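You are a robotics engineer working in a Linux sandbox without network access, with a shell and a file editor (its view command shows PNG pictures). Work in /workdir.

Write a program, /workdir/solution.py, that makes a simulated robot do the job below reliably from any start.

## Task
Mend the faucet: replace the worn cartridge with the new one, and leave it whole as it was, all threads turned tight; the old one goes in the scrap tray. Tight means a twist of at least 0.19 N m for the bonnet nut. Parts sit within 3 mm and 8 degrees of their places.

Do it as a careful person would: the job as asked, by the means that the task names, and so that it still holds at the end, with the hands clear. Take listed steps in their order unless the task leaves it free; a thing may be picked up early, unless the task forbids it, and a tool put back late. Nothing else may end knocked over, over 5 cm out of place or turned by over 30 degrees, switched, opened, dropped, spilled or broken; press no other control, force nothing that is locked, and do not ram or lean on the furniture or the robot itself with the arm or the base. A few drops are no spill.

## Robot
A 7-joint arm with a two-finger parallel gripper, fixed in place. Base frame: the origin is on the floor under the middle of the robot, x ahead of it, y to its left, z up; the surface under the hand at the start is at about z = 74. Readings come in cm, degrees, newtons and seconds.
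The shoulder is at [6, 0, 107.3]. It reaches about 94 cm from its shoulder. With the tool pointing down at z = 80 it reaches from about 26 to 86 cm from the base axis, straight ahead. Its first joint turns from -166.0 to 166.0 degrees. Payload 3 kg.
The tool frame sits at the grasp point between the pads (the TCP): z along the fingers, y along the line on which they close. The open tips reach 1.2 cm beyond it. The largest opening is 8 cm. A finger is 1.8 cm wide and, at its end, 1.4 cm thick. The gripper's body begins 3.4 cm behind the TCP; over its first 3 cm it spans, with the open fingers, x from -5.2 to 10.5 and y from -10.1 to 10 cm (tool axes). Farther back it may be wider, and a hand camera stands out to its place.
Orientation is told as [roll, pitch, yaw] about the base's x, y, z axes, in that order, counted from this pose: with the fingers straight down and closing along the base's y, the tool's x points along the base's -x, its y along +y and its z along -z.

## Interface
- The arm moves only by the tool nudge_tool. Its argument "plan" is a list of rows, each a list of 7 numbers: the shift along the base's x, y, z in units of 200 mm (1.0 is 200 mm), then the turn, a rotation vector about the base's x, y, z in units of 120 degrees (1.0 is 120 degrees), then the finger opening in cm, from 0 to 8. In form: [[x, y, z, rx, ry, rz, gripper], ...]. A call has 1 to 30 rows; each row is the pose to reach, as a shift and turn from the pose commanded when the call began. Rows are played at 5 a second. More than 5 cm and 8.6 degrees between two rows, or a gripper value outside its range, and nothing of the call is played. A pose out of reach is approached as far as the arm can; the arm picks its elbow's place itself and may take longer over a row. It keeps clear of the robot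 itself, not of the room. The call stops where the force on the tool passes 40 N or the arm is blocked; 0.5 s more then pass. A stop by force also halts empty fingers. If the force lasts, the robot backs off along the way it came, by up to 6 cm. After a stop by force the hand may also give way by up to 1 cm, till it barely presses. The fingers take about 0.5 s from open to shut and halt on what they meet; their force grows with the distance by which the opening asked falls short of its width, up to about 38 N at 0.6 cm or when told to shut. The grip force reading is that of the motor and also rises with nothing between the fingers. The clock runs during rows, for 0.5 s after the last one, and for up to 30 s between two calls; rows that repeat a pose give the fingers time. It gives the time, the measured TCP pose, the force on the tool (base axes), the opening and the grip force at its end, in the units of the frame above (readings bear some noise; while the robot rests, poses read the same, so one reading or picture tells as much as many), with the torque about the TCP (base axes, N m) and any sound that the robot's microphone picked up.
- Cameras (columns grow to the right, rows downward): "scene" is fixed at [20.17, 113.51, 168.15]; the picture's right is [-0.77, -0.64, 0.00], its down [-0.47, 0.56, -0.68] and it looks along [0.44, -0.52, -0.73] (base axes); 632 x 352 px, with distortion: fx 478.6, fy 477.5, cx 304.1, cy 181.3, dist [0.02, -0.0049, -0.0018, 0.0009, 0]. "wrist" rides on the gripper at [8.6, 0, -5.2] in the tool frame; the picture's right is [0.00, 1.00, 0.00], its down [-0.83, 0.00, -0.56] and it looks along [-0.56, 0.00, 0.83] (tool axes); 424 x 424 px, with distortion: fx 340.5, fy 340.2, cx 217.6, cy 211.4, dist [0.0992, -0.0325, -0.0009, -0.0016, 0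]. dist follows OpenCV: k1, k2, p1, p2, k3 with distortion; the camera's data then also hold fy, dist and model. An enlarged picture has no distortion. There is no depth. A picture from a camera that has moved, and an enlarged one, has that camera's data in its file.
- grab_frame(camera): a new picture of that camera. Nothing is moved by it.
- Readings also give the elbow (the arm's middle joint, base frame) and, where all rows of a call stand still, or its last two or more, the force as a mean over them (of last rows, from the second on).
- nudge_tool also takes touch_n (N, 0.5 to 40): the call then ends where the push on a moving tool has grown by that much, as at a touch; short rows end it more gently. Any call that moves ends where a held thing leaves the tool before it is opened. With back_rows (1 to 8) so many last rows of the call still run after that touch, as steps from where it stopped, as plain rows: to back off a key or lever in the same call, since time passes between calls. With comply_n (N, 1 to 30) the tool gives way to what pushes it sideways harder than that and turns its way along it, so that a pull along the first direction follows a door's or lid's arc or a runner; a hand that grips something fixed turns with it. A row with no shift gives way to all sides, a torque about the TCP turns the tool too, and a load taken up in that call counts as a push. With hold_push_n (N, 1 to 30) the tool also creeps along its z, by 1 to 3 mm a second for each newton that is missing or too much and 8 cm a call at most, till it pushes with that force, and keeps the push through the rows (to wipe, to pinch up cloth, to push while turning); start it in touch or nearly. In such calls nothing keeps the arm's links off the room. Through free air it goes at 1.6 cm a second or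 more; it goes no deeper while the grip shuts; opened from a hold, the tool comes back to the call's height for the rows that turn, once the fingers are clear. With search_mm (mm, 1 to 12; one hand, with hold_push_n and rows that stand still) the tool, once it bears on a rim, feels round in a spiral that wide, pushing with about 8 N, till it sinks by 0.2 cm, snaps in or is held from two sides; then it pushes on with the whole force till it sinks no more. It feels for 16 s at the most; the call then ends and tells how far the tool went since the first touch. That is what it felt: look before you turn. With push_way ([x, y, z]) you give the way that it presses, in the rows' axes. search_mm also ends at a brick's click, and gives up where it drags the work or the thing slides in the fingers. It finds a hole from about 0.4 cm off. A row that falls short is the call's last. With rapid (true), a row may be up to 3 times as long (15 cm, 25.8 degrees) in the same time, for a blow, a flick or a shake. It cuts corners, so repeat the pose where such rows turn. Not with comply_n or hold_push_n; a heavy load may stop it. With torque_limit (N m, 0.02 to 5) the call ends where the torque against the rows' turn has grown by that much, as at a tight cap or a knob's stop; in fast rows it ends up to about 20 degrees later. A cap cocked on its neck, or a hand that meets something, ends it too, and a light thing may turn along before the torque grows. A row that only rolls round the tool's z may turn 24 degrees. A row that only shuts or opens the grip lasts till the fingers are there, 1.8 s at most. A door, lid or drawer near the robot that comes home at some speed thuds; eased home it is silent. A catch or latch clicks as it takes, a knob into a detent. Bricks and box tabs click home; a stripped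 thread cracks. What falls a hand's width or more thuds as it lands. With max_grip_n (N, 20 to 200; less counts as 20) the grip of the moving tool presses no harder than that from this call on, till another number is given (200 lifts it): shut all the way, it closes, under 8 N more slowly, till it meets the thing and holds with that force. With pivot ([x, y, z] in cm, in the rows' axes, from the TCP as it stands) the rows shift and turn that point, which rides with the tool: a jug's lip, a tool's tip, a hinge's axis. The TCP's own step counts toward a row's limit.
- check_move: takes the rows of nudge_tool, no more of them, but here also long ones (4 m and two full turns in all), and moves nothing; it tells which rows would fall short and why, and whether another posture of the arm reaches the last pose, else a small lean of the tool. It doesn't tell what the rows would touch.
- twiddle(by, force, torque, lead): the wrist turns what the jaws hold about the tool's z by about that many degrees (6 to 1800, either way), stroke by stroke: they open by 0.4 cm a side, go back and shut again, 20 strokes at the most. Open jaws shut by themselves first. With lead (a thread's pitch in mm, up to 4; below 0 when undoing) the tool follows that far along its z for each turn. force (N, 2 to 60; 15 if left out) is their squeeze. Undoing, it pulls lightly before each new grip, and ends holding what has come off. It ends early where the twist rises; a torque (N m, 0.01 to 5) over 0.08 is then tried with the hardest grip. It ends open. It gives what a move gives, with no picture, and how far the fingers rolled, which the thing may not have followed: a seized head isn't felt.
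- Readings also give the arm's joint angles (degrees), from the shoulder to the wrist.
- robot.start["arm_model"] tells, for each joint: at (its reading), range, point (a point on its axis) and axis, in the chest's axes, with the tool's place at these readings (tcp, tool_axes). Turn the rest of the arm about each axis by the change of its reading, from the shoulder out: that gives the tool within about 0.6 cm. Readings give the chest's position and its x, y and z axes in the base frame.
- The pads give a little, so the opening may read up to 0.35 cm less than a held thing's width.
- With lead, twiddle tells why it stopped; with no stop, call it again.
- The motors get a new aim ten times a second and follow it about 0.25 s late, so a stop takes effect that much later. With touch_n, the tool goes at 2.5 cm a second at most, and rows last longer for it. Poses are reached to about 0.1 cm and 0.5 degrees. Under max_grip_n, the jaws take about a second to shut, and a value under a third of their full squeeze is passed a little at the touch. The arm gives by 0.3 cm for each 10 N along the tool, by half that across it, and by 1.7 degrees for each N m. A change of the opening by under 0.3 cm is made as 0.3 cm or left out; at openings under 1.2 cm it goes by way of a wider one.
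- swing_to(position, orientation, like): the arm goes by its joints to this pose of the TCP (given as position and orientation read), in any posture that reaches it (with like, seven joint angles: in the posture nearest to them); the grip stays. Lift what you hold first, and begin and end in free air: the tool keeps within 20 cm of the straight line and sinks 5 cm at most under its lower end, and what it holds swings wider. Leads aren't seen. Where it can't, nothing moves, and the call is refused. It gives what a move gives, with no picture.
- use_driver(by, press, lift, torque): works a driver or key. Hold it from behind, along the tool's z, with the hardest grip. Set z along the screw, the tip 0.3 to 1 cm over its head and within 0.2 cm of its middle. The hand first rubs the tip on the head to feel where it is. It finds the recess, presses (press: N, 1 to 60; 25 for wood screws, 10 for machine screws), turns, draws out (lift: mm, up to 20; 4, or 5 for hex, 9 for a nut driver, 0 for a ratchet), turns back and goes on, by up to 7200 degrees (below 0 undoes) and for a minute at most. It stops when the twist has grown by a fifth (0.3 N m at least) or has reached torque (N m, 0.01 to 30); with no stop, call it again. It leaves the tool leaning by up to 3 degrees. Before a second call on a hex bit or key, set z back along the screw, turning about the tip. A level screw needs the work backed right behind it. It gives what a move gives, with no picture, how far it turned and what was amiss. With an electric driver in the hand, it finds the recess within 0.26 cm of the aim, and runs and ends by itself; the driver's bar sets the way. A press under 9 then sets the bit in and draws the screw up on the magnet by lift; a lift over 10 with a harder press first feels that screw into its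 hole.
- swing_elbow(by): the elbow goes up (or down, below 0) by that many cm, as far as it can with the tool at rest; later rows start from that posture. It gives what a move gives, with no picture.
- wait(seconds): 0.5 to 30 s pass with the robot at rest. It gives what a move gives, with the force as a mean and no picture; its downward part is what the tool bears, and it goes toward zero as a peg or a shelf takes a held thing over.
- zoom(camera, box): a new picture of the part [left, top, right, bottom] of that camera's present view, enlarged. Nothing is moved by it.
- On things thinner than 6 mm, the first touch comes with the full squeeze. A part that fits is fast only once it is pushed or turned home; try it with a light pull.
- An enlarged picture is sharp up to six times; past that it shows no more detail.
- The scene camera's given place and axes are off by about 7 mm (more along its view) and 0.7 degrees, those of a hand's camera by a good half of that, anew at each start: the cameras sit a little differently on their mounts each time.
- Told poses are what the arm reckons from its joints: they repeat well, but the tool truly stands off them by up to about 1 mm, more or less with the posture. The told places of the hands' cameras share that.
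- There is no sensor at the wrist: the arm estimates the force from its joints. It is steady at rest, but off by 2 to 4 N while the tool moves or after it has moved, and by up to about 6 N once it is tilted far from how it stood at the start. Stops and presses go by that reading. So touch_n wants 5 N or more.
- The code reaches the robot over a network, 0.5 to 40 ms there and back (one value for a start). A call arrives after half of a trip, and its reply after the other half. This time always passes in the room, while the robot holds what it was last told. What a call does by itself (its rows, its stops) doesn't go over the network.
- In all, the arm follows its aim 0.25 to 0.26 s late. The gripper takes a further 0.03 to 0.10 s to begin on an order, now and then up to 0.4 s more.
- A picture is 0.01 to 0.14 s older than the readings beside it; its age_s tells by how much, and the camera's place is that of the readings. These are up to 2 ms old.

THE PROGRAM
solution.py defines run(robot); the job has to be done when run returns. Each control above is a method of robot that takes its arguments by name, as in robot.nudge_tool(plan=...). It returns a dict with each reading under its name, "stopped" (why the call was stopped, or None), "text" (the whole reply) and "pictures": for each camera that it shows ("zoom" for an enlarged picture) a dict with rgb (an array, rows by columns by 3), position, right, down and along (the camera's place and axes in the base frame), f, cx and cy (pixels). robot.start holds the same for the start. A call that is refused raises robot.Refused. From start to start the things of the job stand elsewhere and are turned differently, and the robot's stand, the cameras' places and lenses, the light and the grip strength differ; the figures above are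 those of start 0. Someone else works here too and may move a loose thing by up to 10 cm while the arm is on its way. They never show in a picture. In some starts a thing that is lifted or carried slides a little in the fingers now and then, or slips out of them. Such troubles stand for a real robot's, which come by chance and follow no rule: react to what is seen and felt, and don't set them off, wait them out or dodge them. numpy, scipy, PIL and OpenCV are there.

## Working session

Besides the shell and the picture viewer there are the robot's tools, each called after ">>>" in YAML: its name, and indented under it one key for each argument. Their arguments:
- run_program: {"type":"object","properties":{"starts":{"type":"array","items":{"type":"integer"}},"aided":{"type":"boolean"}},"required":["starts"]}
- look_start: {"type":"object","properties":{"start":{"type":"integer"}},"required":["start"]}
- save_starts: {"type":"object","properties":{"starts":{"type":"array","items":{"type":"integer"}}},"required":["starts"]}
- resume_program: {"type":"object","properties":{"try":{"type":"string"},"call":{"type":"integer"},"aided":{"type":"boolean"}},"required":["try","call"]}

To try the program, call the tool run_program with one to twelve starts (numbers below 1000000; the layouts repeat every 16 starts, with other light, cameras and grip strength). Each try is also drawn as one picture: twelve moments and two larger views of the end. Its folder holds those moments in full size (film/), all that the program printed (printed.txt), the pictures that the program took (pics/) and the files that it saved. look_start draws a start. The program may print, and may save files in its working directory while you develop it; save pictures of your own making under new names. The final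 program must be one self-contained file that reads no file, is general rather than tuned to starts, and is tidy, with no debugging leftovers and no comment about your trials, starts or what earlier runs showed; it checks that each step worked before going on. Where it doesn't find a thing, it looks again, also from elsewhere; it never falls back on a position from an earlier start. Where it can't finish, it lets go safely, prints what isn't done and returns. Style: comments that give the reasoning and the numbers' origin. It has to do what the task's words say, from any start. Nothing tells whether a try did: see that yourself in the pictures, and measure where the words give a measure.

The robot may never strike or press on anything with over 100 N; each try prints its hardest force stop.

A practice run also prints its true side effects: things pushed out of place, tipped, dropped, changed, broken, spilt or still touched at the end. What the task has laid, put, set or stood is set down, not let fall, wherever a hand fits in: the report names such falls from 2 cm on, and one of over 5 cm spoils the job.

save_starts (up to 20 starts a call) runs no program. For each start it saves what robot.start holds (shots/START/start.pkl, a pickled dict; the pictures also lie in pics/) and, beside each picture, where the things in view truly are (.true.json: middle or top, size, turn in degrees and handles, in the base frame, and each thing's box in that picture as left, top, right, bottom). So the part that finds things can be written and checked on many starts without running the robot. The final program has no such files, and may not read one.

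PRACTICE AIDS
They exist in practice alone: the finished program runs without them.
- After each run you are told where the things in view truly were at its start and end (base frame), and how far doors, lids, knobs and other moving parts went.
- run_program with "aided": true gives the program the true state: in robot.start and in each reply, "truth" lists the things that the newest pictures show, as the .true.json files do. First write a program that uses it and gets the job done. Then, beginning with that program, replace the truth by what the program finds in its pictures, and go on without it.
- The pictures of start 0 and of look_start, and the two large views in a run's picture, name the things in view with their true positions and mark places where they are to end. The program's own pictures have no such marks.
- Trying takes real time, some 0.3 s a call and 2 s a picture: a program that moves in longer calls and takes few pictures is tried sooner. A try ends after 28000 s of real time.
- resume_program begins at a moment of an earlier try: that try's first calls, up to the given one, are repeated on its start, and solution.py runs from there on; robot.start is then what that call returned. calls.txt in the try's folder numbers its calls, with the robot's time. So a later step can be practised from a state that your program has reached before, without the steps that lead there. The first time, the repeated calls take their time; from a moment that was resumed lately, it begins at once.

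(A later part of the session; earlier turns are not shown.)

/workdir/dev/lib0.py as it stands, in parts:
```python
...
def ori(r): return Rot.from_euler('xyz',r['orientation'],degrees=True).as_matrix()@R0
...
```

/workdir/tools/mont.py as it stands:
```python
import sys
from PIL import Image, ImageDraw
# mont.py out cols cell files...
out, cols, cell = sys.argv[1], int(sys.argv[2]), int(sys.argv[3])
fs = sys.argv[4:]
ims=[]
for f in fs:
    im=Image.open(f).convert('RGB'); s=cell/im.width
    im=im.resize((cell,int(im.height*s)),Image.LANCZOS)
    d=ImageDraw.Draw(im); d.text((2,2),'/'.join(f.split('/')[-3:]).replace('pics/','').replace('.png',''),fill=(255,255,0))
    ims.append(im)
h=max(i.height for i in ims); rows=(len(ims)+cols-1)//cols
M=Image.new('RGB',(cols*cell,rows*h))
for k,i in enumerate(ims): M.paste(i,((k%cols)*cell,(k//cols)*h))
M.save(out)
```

View /workdir/tmp/m.png

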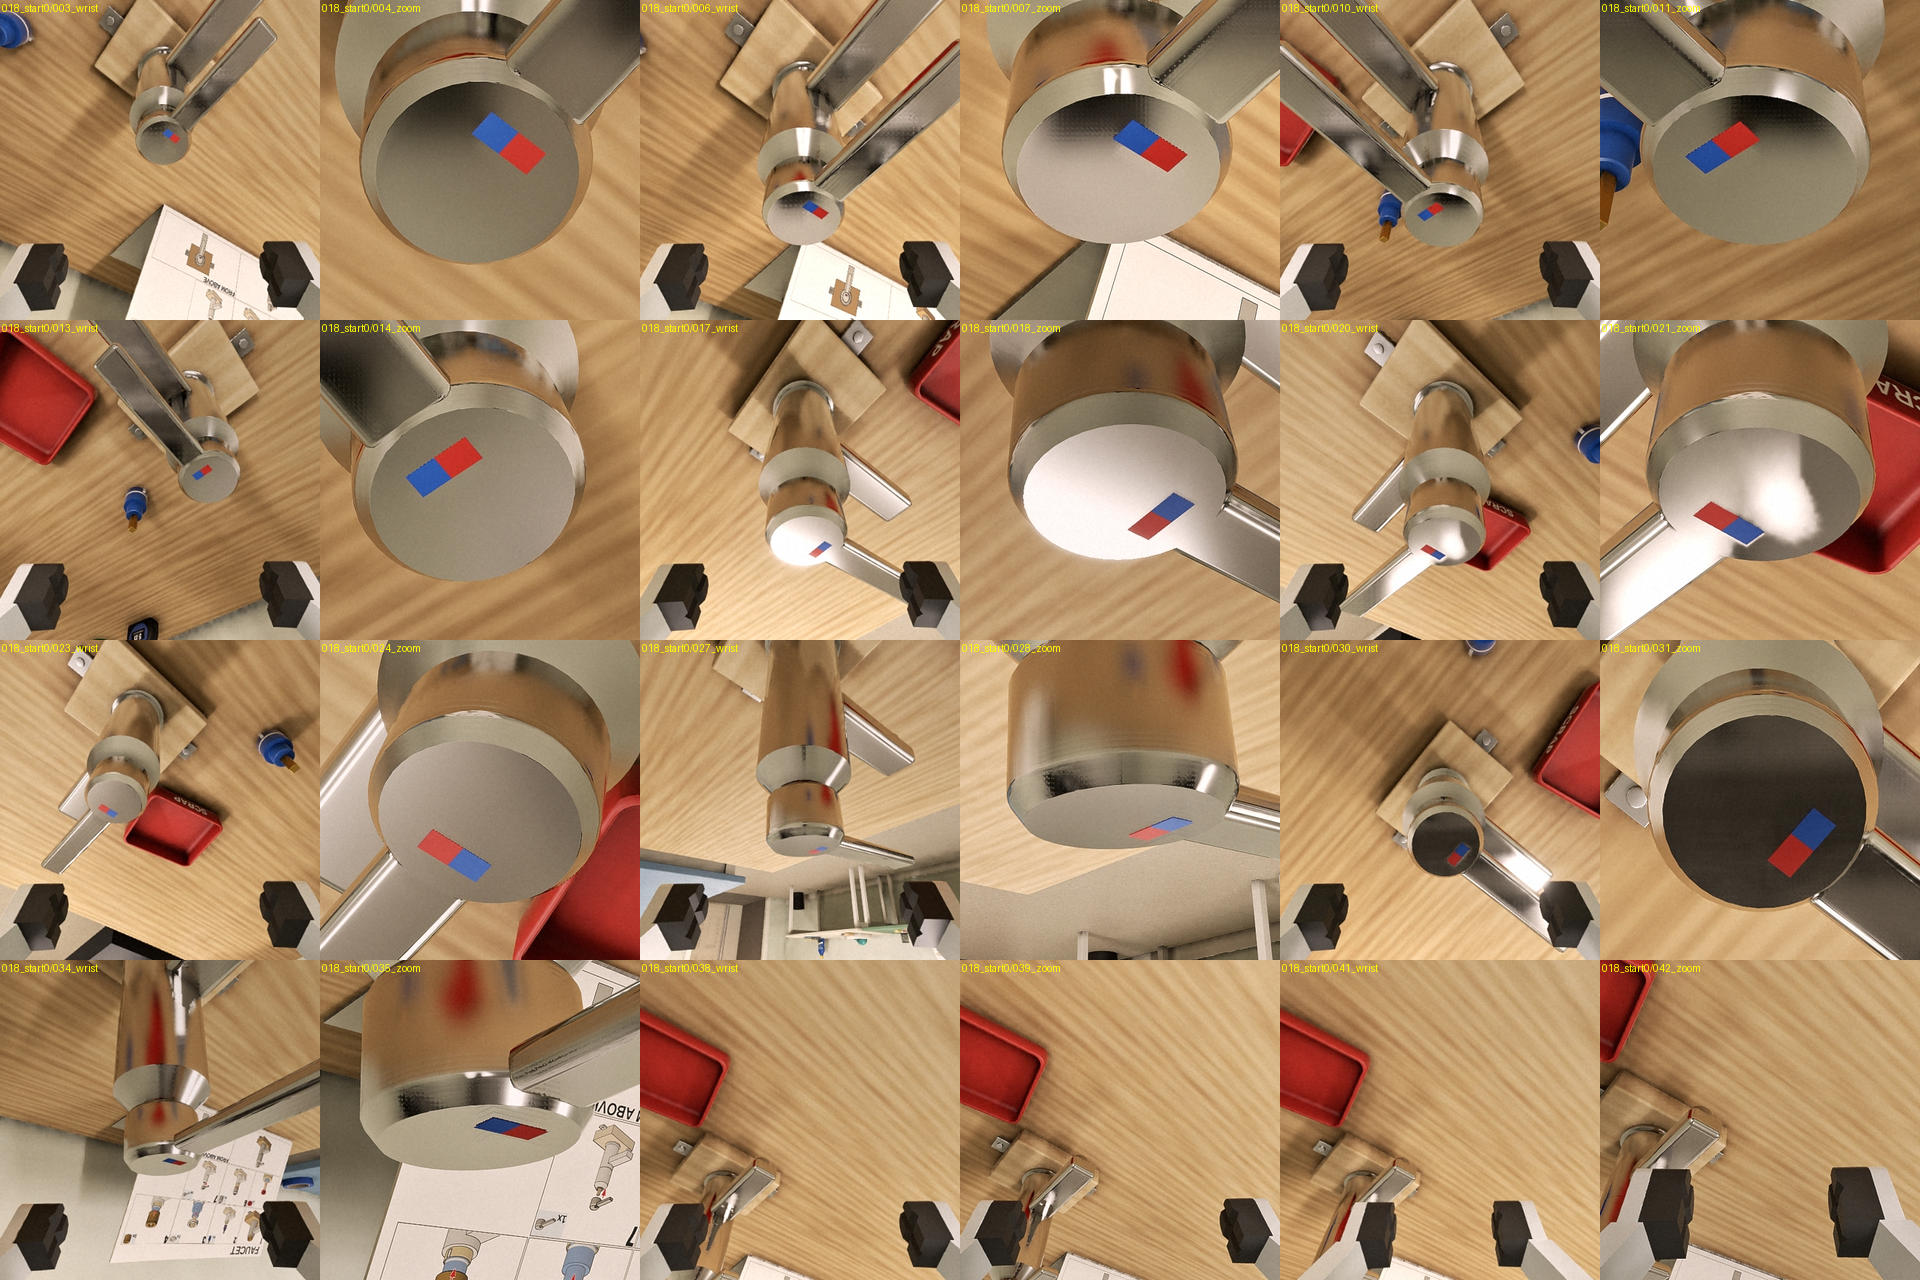

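View /workdir/tmp/m2.png

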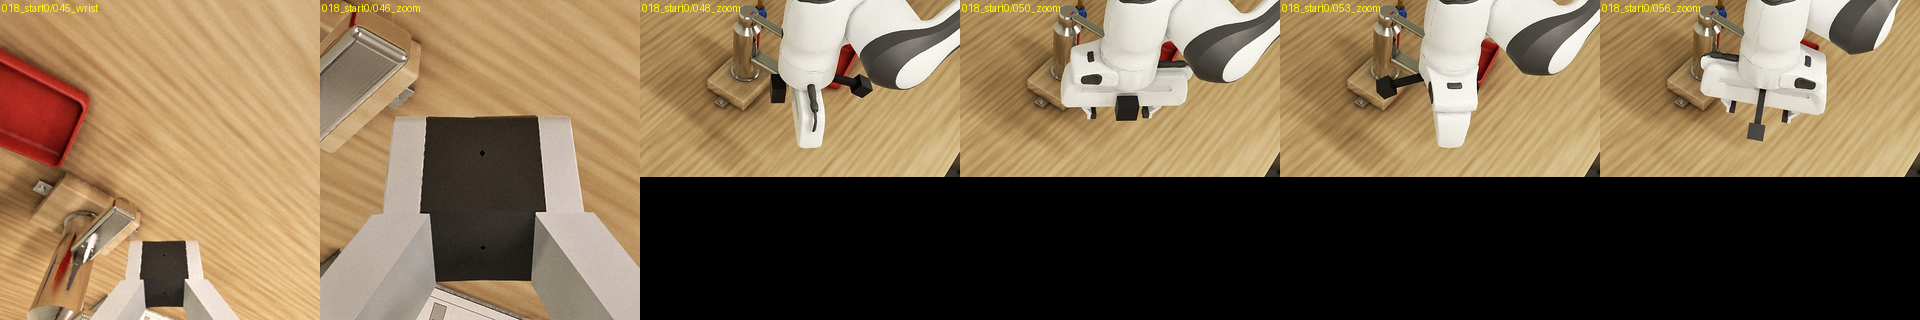

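```bash
cd /workdir; for r in 012 013 014 015 016 017; do ls runs/${r}_start0/pics/*.png | wc -l; done; python3 tools/mont.py tmp/m.png 8 240 $(ls runs/012_start0/pics/*.png | sed -n 1,48p); python3 tools/mont.py tmp/m2.png 8 240 $(ls runs/019_start3/pics/*.png runs/019_start6/pics/*.png | sed -n 1,40p)
```

```text
14
7
8
3
9
18
```

View /workdir/tmp/m.png

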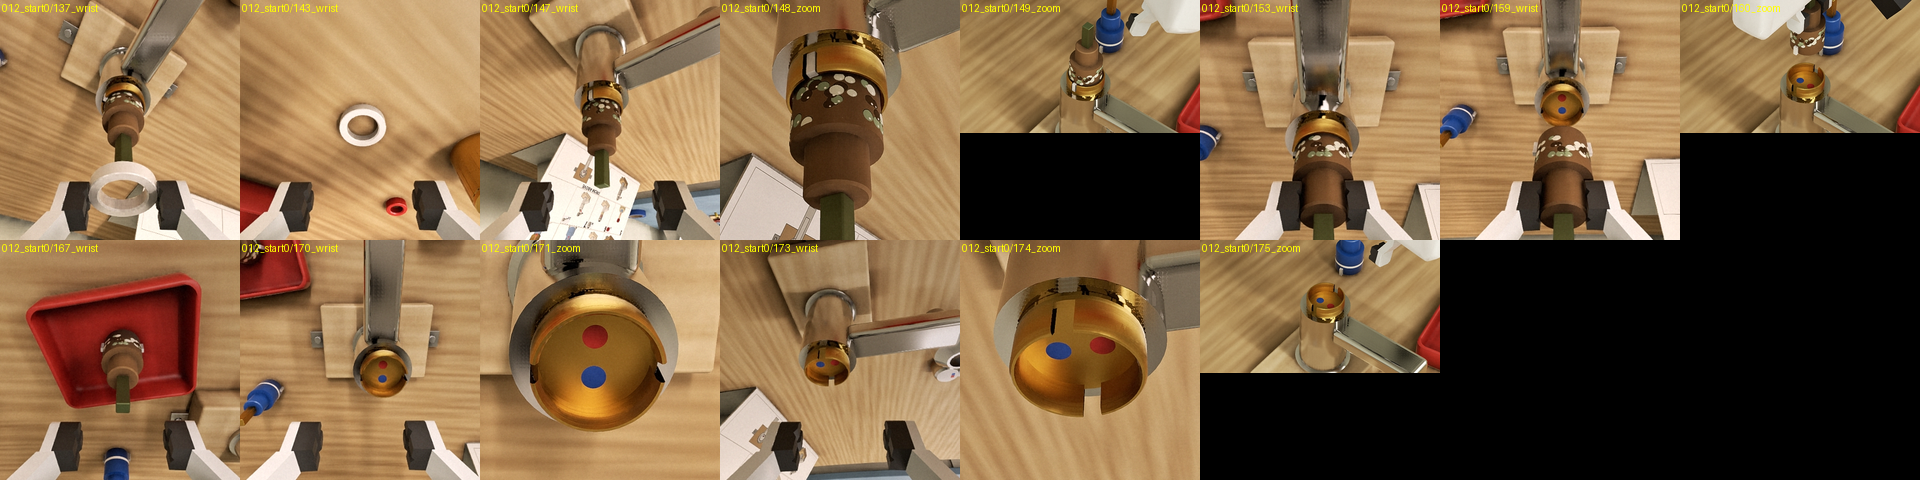

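View /workdir/tmp/m2.png

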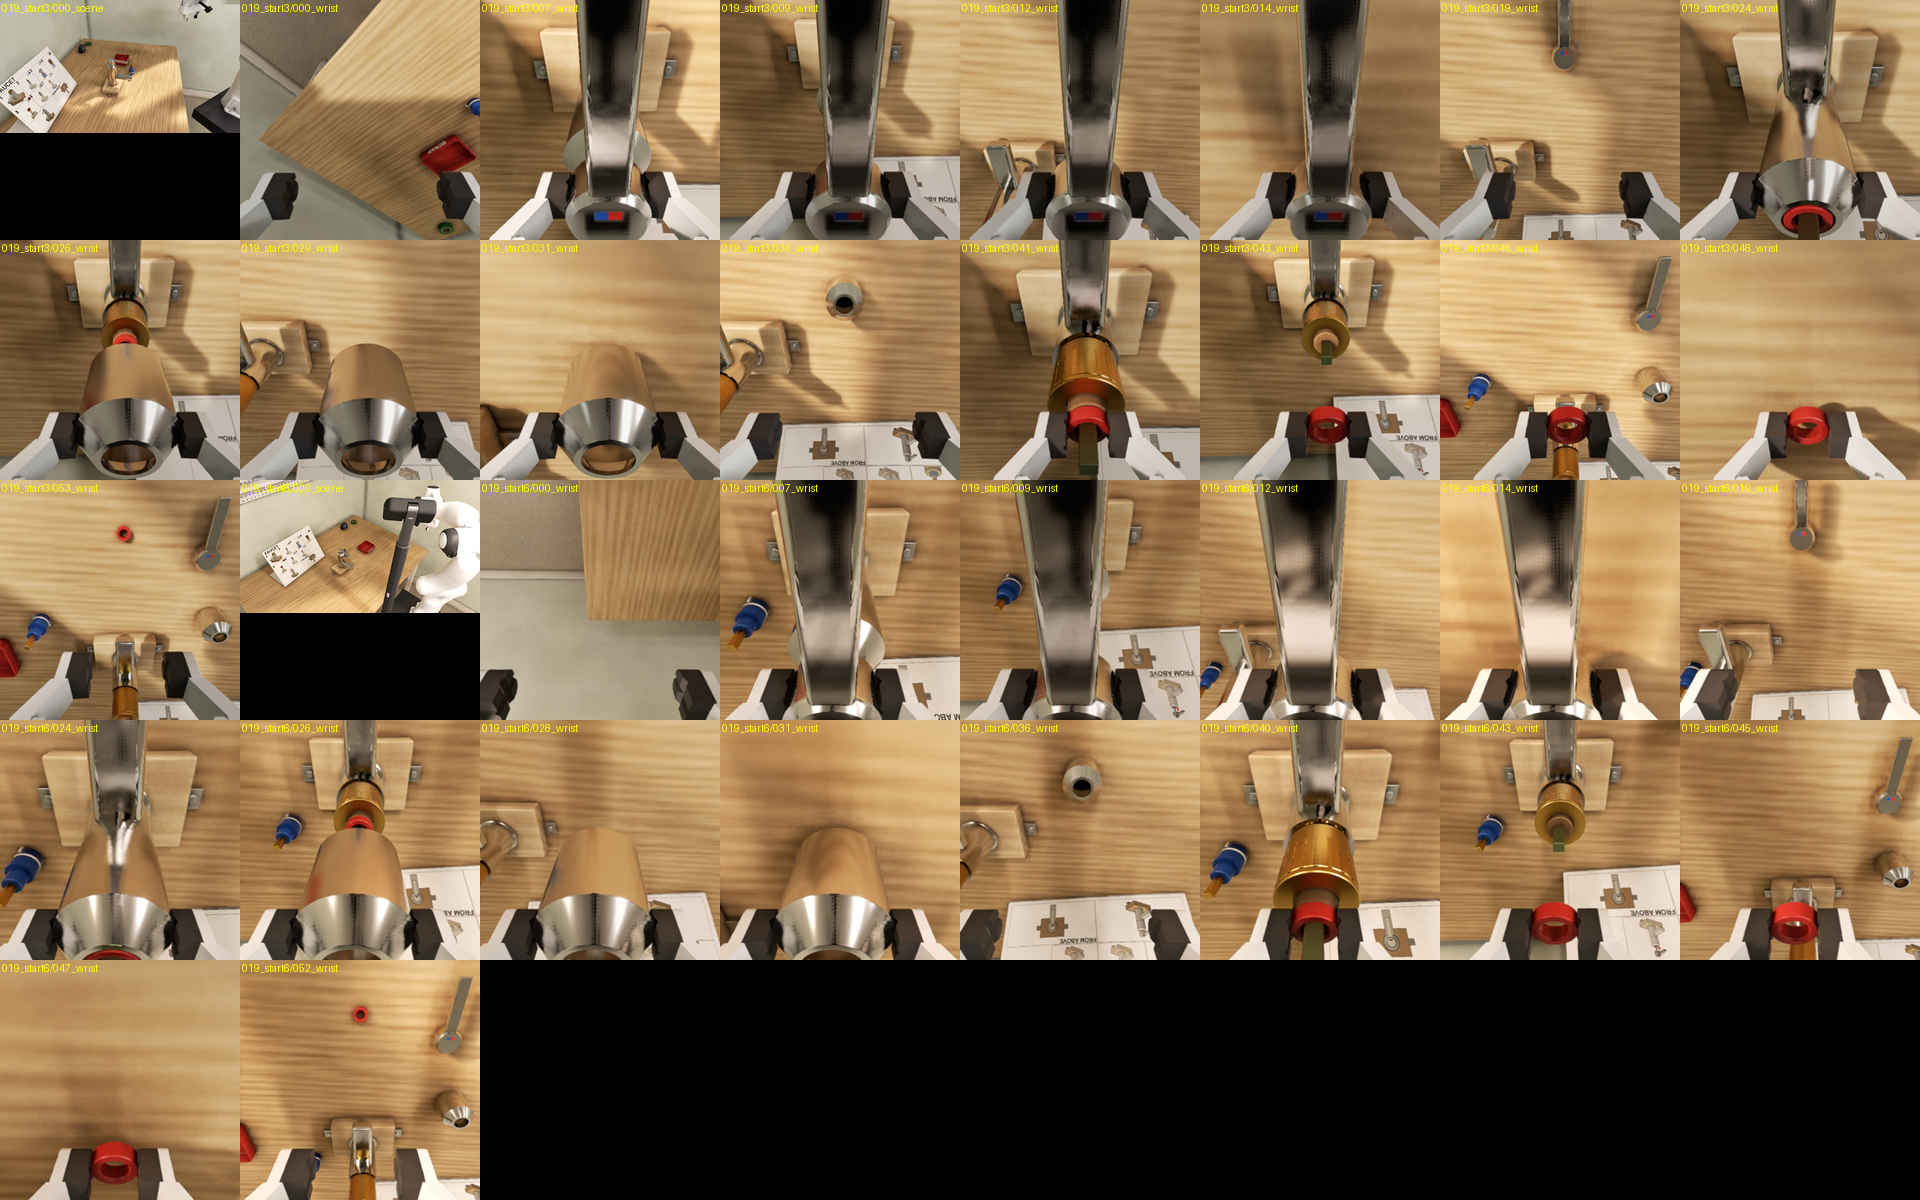

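```bash
cd /workdir; cat > tmp/c.py <<'E'
import pickle,json
exec(open('dev/lib0.py').read())
np.set_printoptions(precision=3)
for i in range(16):
    s=pickle.load(open(f'shots/{i}/start.pkl','rb'))
    p=s['pictures']['wrist']; R=ori(s)
    print(i,R.T@(np.array(p['position'])-s['position']),R.T@p['along'],R.T@p['right'],p['rgb'].shape,p['f'],p.get('fy'),p['cx'],p['cy'],p.get('dist'),p.get('model'), s['position'],s['orientation'])
    q=s['pictures']['scene']; print('     ',q['position'],q['rgb'].shape,q['f'],q.get('dist'),q.get('model'))
print(s.keys(),p.keys()); print(s['arm_model'])
E
python3 tmp/c.py
```

```text
0 [ 8.66 -0.03 -5.14] [-0.562  0.     0.827] [-0.     1.    -0.001] (424, 424, 3) 340.5 340.2 217.6 211.4 [ 0.099 -0.033 -0.001 -0.002  0.   ] radial [33.72, 34.86, 112.0] [0.0, 0.0, 0.0]
      [ 20.17 113.51 168.15] (352, 632, 3) 478.6 [ 0.02  -0.005 -0.002  0.001  0.   ] radial
1 [ 8.69 -0.1  -5.13] [-0.561  0.     0.828] [0.001 1.    0.   ] (424, 424, 3) 340.5 340.2 217.6 211.4 [ 0.099 -0.033 -0.001 -0.002  0.   ] radial [-16.64, 45.59, 118.06] [0.0, 0.0, 0.0]
      [ 86.4   14.65 180.09] (352, 632, 3) 478.6 [ 0.02  -0.005 -0.002  0.001  0.   ] radial
2 [ 8.621  0.024 -5.125] [-0.562  0.001  0.827] [ 0.     1.    -0.002] (424, 424, 3) 340.5 340.2 217.6 211.4 [ 0.099 -0.033 -0.001 -0.002  0.   ] radial [39.07, -4.14, 112.29] [0.1, -0.1, -0.1]
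      [ 24.52  96.6  151.59] (352, 632, 3) 478.6 [ 0.02  -0.005 -0.002  0.001  0.   ] radial
3 [ 8.71  0.05 -5.13] [-0.564 -0.     0.826] [0.001 1.    0.002] (424, 424, 3) 340.5 340.2 217.6 211.4 [ 0.099 -0.033 -0.001 -0.002  0.   ] radial [45.43, 1.1, 113.79] [0.0, 0.0, 0.0]
      [-17.16  93.3  145.27] (352, 632, 3) 449.9 [ 0.02  -0.005 -0.002  0.001  0.   ] radial
4 [ 8.59 -0.05 -5.16] [-0.562  0.001  0.827] [ 0.001  1.    -0.001] (424, 424, 3) 340.5 340.2 217.6 211.4 [ 0.099 -0.033 -0.001 -0.002  0.   ] radial [29.33, 38.67, 116.29] [0.0, 0.0, 0.0]
      [ 28.71 122.72 149.93] (352, 632, 3) 444.2 [ 0.02  -0.005 -0.002  0.001  0.   ] radial
5 [ 8.68   0.069 -5.13 ] [-0.562 -0.001  0.827] [-0.001  1.     0.001] (424, 424, 3) 340.5 340.2 217.6 211.4 [ 0.099 -0.033 -0.001 -0.002  0.   ] radial [0.84, 48.52, 117.19] [0.1, 0.0, 0.0]
      [-60.18  48.34 162.89] (352, 632, 3) 438.4 [ 0.02  -0.005 -0.002  0.001  0.   ] radial
6 [ 8.61 -0.05 -5.16] [-0.561 -0.     0.828] [0. 1. 0.] (424, 424, 3) 340.5 340.2 217.6 211.4 [ 0.099 -0.033 -0.001 -0.002  0.   ] radial [40.82, 30.69, 114.1] [0.0, 0.0, 0.0]
      [-68.36  -3.   186.15] (352, 632, 3) 478.6 [ 0.02  -0.005 -0.002  0.001  0.   ] radial
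7 [ 8.58  -0.005 -5.14 ] [-0.563 -0.001  0.827] [-0.001  1.     0.001] (424, 424, 3) 340.5 340.2 217.6 211.4 [ 0.099 -0.033 -0.001 -0.002  0.   ] radial [45.69, -15.7, 108.43] [0.0, 0.0, 0.1]
      [ 45.4  125.45 149.34] (352, 632, 3) 442.4 [ 0.02  -0.005 -0.002  0.001  0.   ] radial
8 [ 8.7   0.   -5.16] [-0.562  0.002  0.827] [ 0.001  1.    -0.002] (424, 424, 3) 340.5 340.2 217.6 211.4 [ 0.099 -0.033 -0.001 -0.002  0.   ] radial [11.81, 44.94, 112.24] [0.0, 0.0, 0.0]
      [ -8.34  67.14 172.24] (352, 632, 3) 478.6 [ 0.02  -0.005 -0.002  0.001  0.   ] radial
9 [ 8.67 -0.06 -5.15] [-0.563  0.001  0.827] [ 0.     1.    -0.001] (424, 424, 3) 340.5 340.2 217.6 211.4 [ 0.099 -0.033 -0.001 -0.002  0.   ] radial [29.41, 38.66, 113.37] [0.0, 0.0, 0.0]
      [  7.22 106.75 140.54] (352, 632, 3) 478.6 [ 0.02  -0.005 -0.002  0.001  0.   ] radial
10 [ 8.59  0.06 -5.14] [-0.561 -0.001  0.828] [-0.     1.     0.001] (424, 424, 3) 340.5 340.2 217.6 211.4 [ 0.099 -0.033 -0.001 -0.002  0.   ] radial [39.43, 11.42, 108.65] [0.0, 0.0, 0.0]
      [ 33.95 125.81 190.74] (352, 632, 3) 478.6 [ 0.02  -0.005 -0.002  0.001  0.   ] radial
11 [ 8.68  0.06 -5.14] [-0.563  0.     0.827] [0.001 1.    0.   ] (424, 424, 3) 340.5 340.2 217.6 211.4 [ 0.099 -0.033 -0.001 -0.002  0.   ] radial [39.29, 11.97, 107.99] [0.0, 0.0, 0.0]
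      [ 40.68 121.14 143.39] (352, 632, 3) 431.1 [ 0.02  -0.005 -0.002  0.001  0.   ] radial
12 [ 8.66  0.03 -5.17] [-0.562 -0.001  0.827] [-0.001  1.     0.001] (424, 424, 3) 340.5 340.2 217.6 211.4 [ 0.099 -0.033 -0.001 -0.002  0.   ] radial [48.48, -17.34, 113.71] [0.0, 0.0, 0.0]
      [  5.64 -30.67 150.31] (352, 632, 3) 478.6 [ 0.02  -0.005 -0.002  0.001  0.   ] radial
13 [ 8.65   0.084 -5.16 ] [-0.562 -0.001  0.827] [-0.001  1.     0.   ] (424, 424, 3) 340.5 340.2 217.6 211.4 [ 0.099 -0.033 -0.001 -0.002  0.   ] radial [35.39, 20.86, 115.35] [0.1, 0.0, 0.1]
      [ 44.54 129.78 149.93] (352, 632, 3) 407.6 [ 0.02  -0.005 -0.002  0.001  0.   ] radial
14 [ 8.649  0.039 -5.145] [-0.563 -0.001  0.827] [0.    1.    0.001] (424, 424, 3) 340.5 340.2 217.6 211.4 [ 0.099 -0.033 -0.001 -0.002  0.   ] radial [17.16, 39.22, 116.21] [0.1, 0.1, 0.0]
      [-74.16  54.25 142.45] (352, 632, 3) 421.8 [ 0.02  -0.005 -0.002  0.001  0.   ] radial
15 [ 8.68 -0.01 -5.17] [-0.562 -0.     0.827] [0. 1. 0.] (424, 424, 3) 340.5 340.2 217.6 211.4 [ 0.099 -0.033 -0.001 -0.002  0.   ] radial [19.01, 48.8, 109.97] [0.0, 0.0, 0.0]
      [ 22.01   3.48 171.43] (352, 632, 3) 457.7 [ 0.02  -0.005 -0.002  0.001  0.   ] radial
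dict_keys(['stopped', 'text', 't', 'position', 'orientation', 'contact_force', 'wrist_torque', 'grip_width', 'grasp_force', 'joint angles', 'elbow', 'chest position', 'chest axes', 'pictures', 'arm_model']) dict_keys(['position', 'right', 'down', 'along', 'f', 'cx', 'cy', 'fy', 'dist', 'model', 'age_s', 'rgb'])
{'at': [74.63, -8.49, 0.42, 124.02, 0.06, 64.42, 75.02], 'range': [[-164.0, 164.0], [-99.0, 99.0], [-164.0, 164.0], [6.0, 174.0], [-164.0, 164.0], [-33.0, 179.0], [-209.0, 119.0]], 'point': [[6.0, 0.0, 0.0], [6.0, 0.0, 0.0], [4.76, -4.5, 31.25], [6.87, 3.39, 32.47], [16.74, 40.3, 23.36], [16.74, 40.3, 23.36], [19.01, 48.81, 12.67]], 'axis': [[0.0, 0.0, 1.0], [-0.9642, 0.2651, 0.0], [-0.0391, -0.1423, 0.9891], [-0.9661, 0.258, -0.0011], [0.2333, 0.8716, -0.4311], [-0.966, 0.2585, -0.0002], [0.0004, 0.0007, -1.0]], 'slides': [False, False, False, False, False, False, False], 'tcp': [19.02, 48.81, 2.67], 'tool_axes': [[-1.0, 0.0, -0.0004], [0.0, 1.0, 0.0007], [0.0004, 0.0007, -1.0]]}
```

```bash
cd /workdir; df -h . | tail -1; cat > tmp/h.py <<'E'
import pickle,json,numpy as np
for i in range(16):
    s=pickle.load(open(f'shots/{i}/start.pkl','rb')); q=s['pictures']['scene']
    T={}
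    for t in json.load(open(f'shots/{i}/pics/000_scene.true.json'))['things']:
        if 'centre' in t: T[t['name']]=t
    o=np.array(q['position']);a=np.array(q['along']); h=o+a*(80-o[2])/a[2]
    d=T.get('trim dome') or T.get('faucet handle')
    f=lambda n:(T[n]['centre'][:2],T[n]['yaw']) if n in T else None
    print(i,h[:2].round(),d['centre'][:2],d['yaw'],'cart',f('new cartridge'),'tray',f('scrap tray'),'leaf',f('leaflet'))
print(T.keys())
E
python3 tmp/h.py; cat runs/015_start0/printed.txt | cut -c1-300 | tail -20; cat runs/018_start0/pics/004_zoom.json runs/018_start0/pics/003_wrist.json
```

```text
/dev/vda        252G  1.6G   80G   2% /
0 [73. 50.] [65.0, 50.0] -90.0 cart ([73.1, 33.8], 94.0) tray ([53.7, 34.6], 100.0) leaf None
1 [ 2. 65.] [20.0, 70.0] 0.0 cart ([29.7, 50.8], 50.0) tray None leaf None
2 [79. 21.] [65.0, 35.0] -90.0 cart ([60.7, 14.9], 143.0) tray None leaf None
3 [65. 43.] [56.6, 49.5] -45.0 cart ([62.4, 30.1], -74.0) tray None leaf None
4 [74. 42.] [65.0, 45.0] -90.0 cart ([75.0, 35.0], 143.0) tray None leaf None
5 [ 8. 71.] [0.0, 70.0] 0.0 cart ([18.8, 62.4], -89.0) tray None leaf None
6 [19. 74.] [0.0, 70.0] 0.0 cart ([12.8, 78.9], 106.0) tray None leaf None
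7 [73. 36.] [65.0, 40.0] -90.0 cart ([54.3, 23.0], -60.0) tray None leaf None
8 [64. 59.] [49.5, 56.6] -45.0 cart ([61.1, 48.6], -154.0) tray None leaf None
9 [84. 21.] [65.0, 45.0] -90.0 cart ([68.5, 32.4], 165.0) tray None leaf None
10 [76. 37.] [70.0, 45.0] -90.0 cart ([82.6, 31.4], -119.0) tray None leaf None
11 [68. 34.] [65.0, 45.0] -90.0 cart ([58.2, 40.5], 43.0) tray ([66.0, 12.0], -90.0) leaf None
12 [79. 24.] [70.0, 40.0] -90.0 cart ([74.6, 26.3], 135.0) tray None leaf None
13 [75. 43.] [70.0, 40.0] -90.0 cart ([71.6, 21.1], 133.0) tray None leaf None
14 [18. 75.] [10.0, 70.0] 0.0 cart ([25.5, 68.9], 52.0) tray None leaf None
15 [66. 53.] [65.0, 45.0] -90.0 cart ([75.4, 34.4], 74.0) tray None leaf None
dict_keys(['new cartridge', 'faucet handle', 'trim dome'])
1 twiddle{'by': 720, 'lead': 1.5, 'torque': 0.35} t 373.4 p [65.05, 49.96, 90.66] o [-0.1, -0.5, -60.3] F [1.2, -0.8, -0.4] T [0.05, 0.11, -0.05] w 7.1 0.0 j [44.8, 53.3, -7.4, 61.3, 6.0, 65.9, 98.2]   []
     | mean force: [1.13, -0.8, -0.35] | fingers rolled: 720.0 | strokes: 5
2 pic wrist
       {'name': 'new cartridge', 'centre': [65.0, 50.0, 89.8], 'size': [4.0, 3.5, 8.2], 'yaw': 91.0, 'tilt': 0, 'foot_top_z': [85.7, 93.9]}
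       {'name': 'pressure ring', 'centre': [65.0, 50.1, 89.5], 'size': [3.7, 3.7, 0.8], 'yaw': -90.0, 'tilt': 0, 'foot_top_z': [89.1, 89.9]}
       {'name': 'limit ring', 'centre': [42.1, 50.0, 74.4], 'size': [2.3, 2.3, 0.8], 'yaw': -108.0, 'tilt': 0, 'foot_top_z': [74.0, 74.8]}
       {'name': 'faucet handle', 'centre': [44.5, 66.0, 75.3], 'size': [4.0, 11.2, 2.7], 'yaw': -90.0, 'tilt': 0, 'foot_top_z': [74.0, 76.7]}
       {'name': 'bonnet nut', 'centre': [65.0, 50.0, 88.1], 'size': [4.8, 4.8, 4.7], 'yaw': 156.0, 'tilt': 0, 'foot_top_z': [85.8, 90.5]}
       {'name': 'trim dome', 'centre': [49.4, 58.1, 77.2], 'size': [5.5, 5.5, 6.4], 'yaw': -87.0, 'tilt': 0, 'foot_top_z': [74.0, 80.3]}
       {'name': 'worn cartridge', 'centre': [53.8, 34.7, 78.5], 'size': [4.0, 3.5, 8.2], 'yaw': -91.0, 'tilt': 0, 'foot_top_z': [74.4, 82.6]}
       {'name': 'scrap tray', 'top': [53.7, 34.6, 74.4], 'size': [12.2, 10.2], 'yaw': 100.0}
       {'name': 'scrap tray', 'centre': [53.7, 34.6, 75.5], 'size': [13.0, 11.0, 3.0], 'yaw': 100.0, 'tilt': 0, 'foot_top_z': [74.0, 77.0]}
3 twiddle{'by': 720, 'lead': 1.5, 'torque': 0.35} t 411.2 p [65.09, 49.95, 90.56] o [-0.5, -0.2, -11.4] F [-0.2, -1.3, -0.6] T [0.2, -0.05, -0.13] w 7.15 0.1 j [39.9, 53.3, 0.7, 60.9, -1.1, 66.0, 52.1] STOP the twist at the wrist rose to the torque asked for []
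     | mean force: [-0.39, -1.07, -0.43] | fingers rolled: 322.0 | strokes: 4 | stopped: the twist at the wrist rose to the torque asked for
4 pic wrist
       {'name': 'bonnet nut', 'centre': [65.0, 50.0, 88.0], 'size': [4.8, 4.8, 4.7], 'yaw': 157.0, 'tilt': 0, 'foot_top_z': [85.6, 90.3]}
{"position": [58.44, 44.35, 109.86], "right": [-0.6493, 0.7605, -0.0018], "down": [0.6291, 0.5385, 0.5606], "along": [0.4273, 0.3629, -0.8281], "f": 1419.6, "cx": 210.1, "cy": 323.1, "age_s": 0.046}{"position": [58.43, 44.34, 109.88], "right": [-0.6497, 0.7603, -0.0017], "down": [0.6288, 0.5386, 0.5608], "along": [0.4272, 0.3633, -0.828], "f": 340.5, "cx": 217.6, "cy": 211.4, "fy": 340.2, "dist": [0.0992, -0.0325, -0.0009, -0.0016, 0], "model": "radial", "age_s": 0.039}
```

```bash
cd /workdir; python3 tmp/cal.py | grep -E "^(cam|read)"; cat > tmp/b.py <<'E'
import pickle
exec(open('dev/lib0.py').read())
np.set_printoptions(precision=3)
rec=pickle.load(open('runs/018_start0/rec.pkl','rb'))
last=None
for tag,r,p in rec:
    if 'position' not in p or p['rgb'].shape[0]!=424: continue
    R=ori(r); C=np.array([p['right'],p['down'],p['along']]).T
    Cn=np.array([[0,1,0],[-.827,0,-.562],[-.562,0,.827]]).T; u,_,v=np.linalg.svd(Cn); Cn=u@v
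    Rt=C@Cn.T
    print(tag,np.array(r['position'])+Rt@[8.6,0,-5.2]-p['position'],np.degrees(Rot.from_matrix(Rt@R.T).as_rotvec()),r['orientation'])
    if tag=='calz' and last is not None:
        a=last; K=np.array([[a['f'],0,a['cx']],[0,a['fy'],a['cy']],[0,0,1]]); K2=np.array([[p['f'],0,p['cx']],[0,p['f'],p['cy']],[0,0,1]])
        m=cv2.initUndistortRectifyMap(K,np.array(a['dist'],float),None,K2,(424,424),cv2.CV_32FC1)
        w=cv2.remap(a['rgb'],*m,cv2.INTER_CUBIC).mean(2).astype('f4'); z=cv2.GaussianBlur(p['rgb'].mean(2).astype('f4'),(0,0),3)
        W=np.eye(2,3,dtype='f4'); cc,W=cv2.findTransformECC(z,w,W,cv2.MOTION_TRANSLATION); print('    shift',W[:,2],'zoom',p['f']/a['f'])
    last=p
E
python3 tmp/b.py
```

```text
cam [-0.036 -0.101 -0.476] [0.566 0.289 0.093] [64.117 49.89  94.727 -0.001  0.3   -0.   ] rms 0.013476647067884909
read [ 0.042 -0.143 -0.529] [0.219 0.026 0.474] [64.134 49.939 94.796  0.001  0.301  0.   ] rms 0.010971124469518334Traceback (most recent call last):
  File "/workdir/tmp/b.py", line 8, in <module>
    R=ori(r); C=np.array([p['right'],p['down'],p['along']]).T
  File "<string>", line 8, in ori
KeyError: 'orientation'
```

```bash
cd /workdir; sed -i "s/if 'position' not in p or/if 'orientation' not in r or/" tmp/b.py; python3 tmp/b.py; cat runs/018_start0/solution.py | sed -n '/^def run/,$p' | head -40
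```

```text
calz [0.031 0.049 0.015] [ 0.062 -0.077 -0.109] [-0.1, 0.2, 40.6]
calz [0.076 0.06  0.031] [ 0.044 -0.038  0.007] [-0.1, 0.2, 40.4]
def run(robot):
    a=Arm(robot)
    T={t['name']:t for t in robot.start['truth'] if 'centre' in t}
    d=T.get('trim dome',dict(centre=[65,50,0],yaw=-90))
    F=np.array([*d['centre'][:2],94.6]); az=np.degrees(np.arctan2(F[1],F[0]-6))
    rec=[]
    def snap(tag,P=F,half=2.6,full=True):
        if full:
            p=a.pic(); rec.append((tag,{k:v for k,v in a.last.items() if k!='pictures'},p))
        z=a.zoom('wrist',P,half); rec.append((tag+'z',{k:v for k,v in a.r.items() if k!='pictures'},z))
    a.go([a.p[0],a.p[1],110])
    for yaw,lean,dz,off in [(0,0,10,(0,0)),(0,0,3,(0,0)),(-80,0,3,(0,0)),(-80,0,8,(0,3)),(90,0,3,(0,0)),(180,0,3,(0,0)),(180,0,8,(0,-3)),(90,25,4,(0,0)),(90,-25,4,(0,0)),(0,30,4,(0,0))]:
        R=tool(az+yaw,lean)
        a.go(F-R@np.array([off[0],off[1],dz]),R)
        snap('cal')
    a.go([40,45,100],tool(az))
    for g in (8,4,0):
        a.grip(g); snap('fing%d'%g,a.p,2.2 if g==0 else g/2+2)
    for yaw in (40,130,220,-50):
        a.go([45,62,92],tool(yaw),g=8)
        a.zoom('scene',a.p+[0,0,8],14)
    pickle.dump(rec,open('rec.pkl','wb'))Traceback (most recent call last):
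  File "/workdir/tmp/b.py", line 13, in <module>
    a=last; K=np.array([[a['f'],0,a['cx']],[0,a['fy'],a['cy']],[0,0,1]]); K2=np.array([[p['f'],0,p['cx']],[0,p['f'],p['cy']],[0,0,1]])
                                              ~^^^^^^
KeyError: 'fy'
```

```bash
cd /workdir; python3 - <<'E'
s=open('tmp/b.py').read()
s=s.replace("    if 'orientation' not in r or p['rgb'].shape[0]!=424: continue\n","    if 'orientation' not in r: last=p; continue\n").replace("    last=p\n","").replace("[0,0,1]]); K2","[0,0,1]]); K2")
open('tmp/b.py','w').write(s)
E
python3 tmp/b.py
```

```text
calz [0.031 0.049 0.015] [ 0.062 -0.077 -0.109] [-0.1, 0.2, 40.6]
    shift [-1.729  1.159] zoom 4.169162995594713
calz [0.076 0.06  0.031] [ 0.044 -0.038  0.007] [-0.1, 0.2, 40.4]
    shift [-0.469  0.003] zoom 2.8023494860499265
calz [0.043 0.026 0.033] [ 0.094 -0.008 -0.007] [0.1, 0.1, -39.9]
    shift [-0.56  -0.244] zoom 2.80352422907489
calz [ 0.063  0.022 -0.007] [-0.01  -0.047 -0.023] [0.2, 0.2, -39.7]
    shift [-1.563 -1.199] zoom 3.760058737151248
calz [0.029 0.076 0.026] [ 0.038 -0.059 -0.003] [0.1, -0.1, 130.3]
    shift [-0.236  0.29 ] zoom 2.8023494860499265
calz [-0.033  0.005  0.03 ] [ 0.01  -0.03  -0.082] [0.2, 0.1, -139.4]
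    shift [-0.252 -0.063] zoom 2.7844346549192367
calz [-0.024  0.014  0.047] [ 0.01  -0.004  0.041] [0.2, 0.1, -139.7]
    shift [-0.384 -1.605] zoom 3.760058737151248
calz [-0.     0.048  0.042] [ 0.049 -0.042  0.072] [-0.2, -25.2, 130.0]
    shift [-0.866 -0.558] zoom 2.9794419970631423
calz [0.029 0.065 0.045] [ 0.029  0.007 -0.019] [0.0, 24.9, 130.3]
    shift [-0.474 -0.983] zoom 3.0146842878120412
calz [0.017 0.083 0.088] [ 0.033 -0.051  0.03 ] [0.2, -30.2, 40.0]
    shift [-1.084 -2.252] zoom 2.9794419970631423
fing8z [0.048 0.07  0.028] [ 0.048 -0.064 -0.022] [0.1, 0.0, 40.2]
fing4z [0.049 0.07  0.029] [ 0.047 -0.06  -0.021] [0.1, 0.0, 40.2]
fing0z [0.049 0.07  0.029] [ 0.047 -0.06  -0.021] [0.1, 0.0, 40.2]
```

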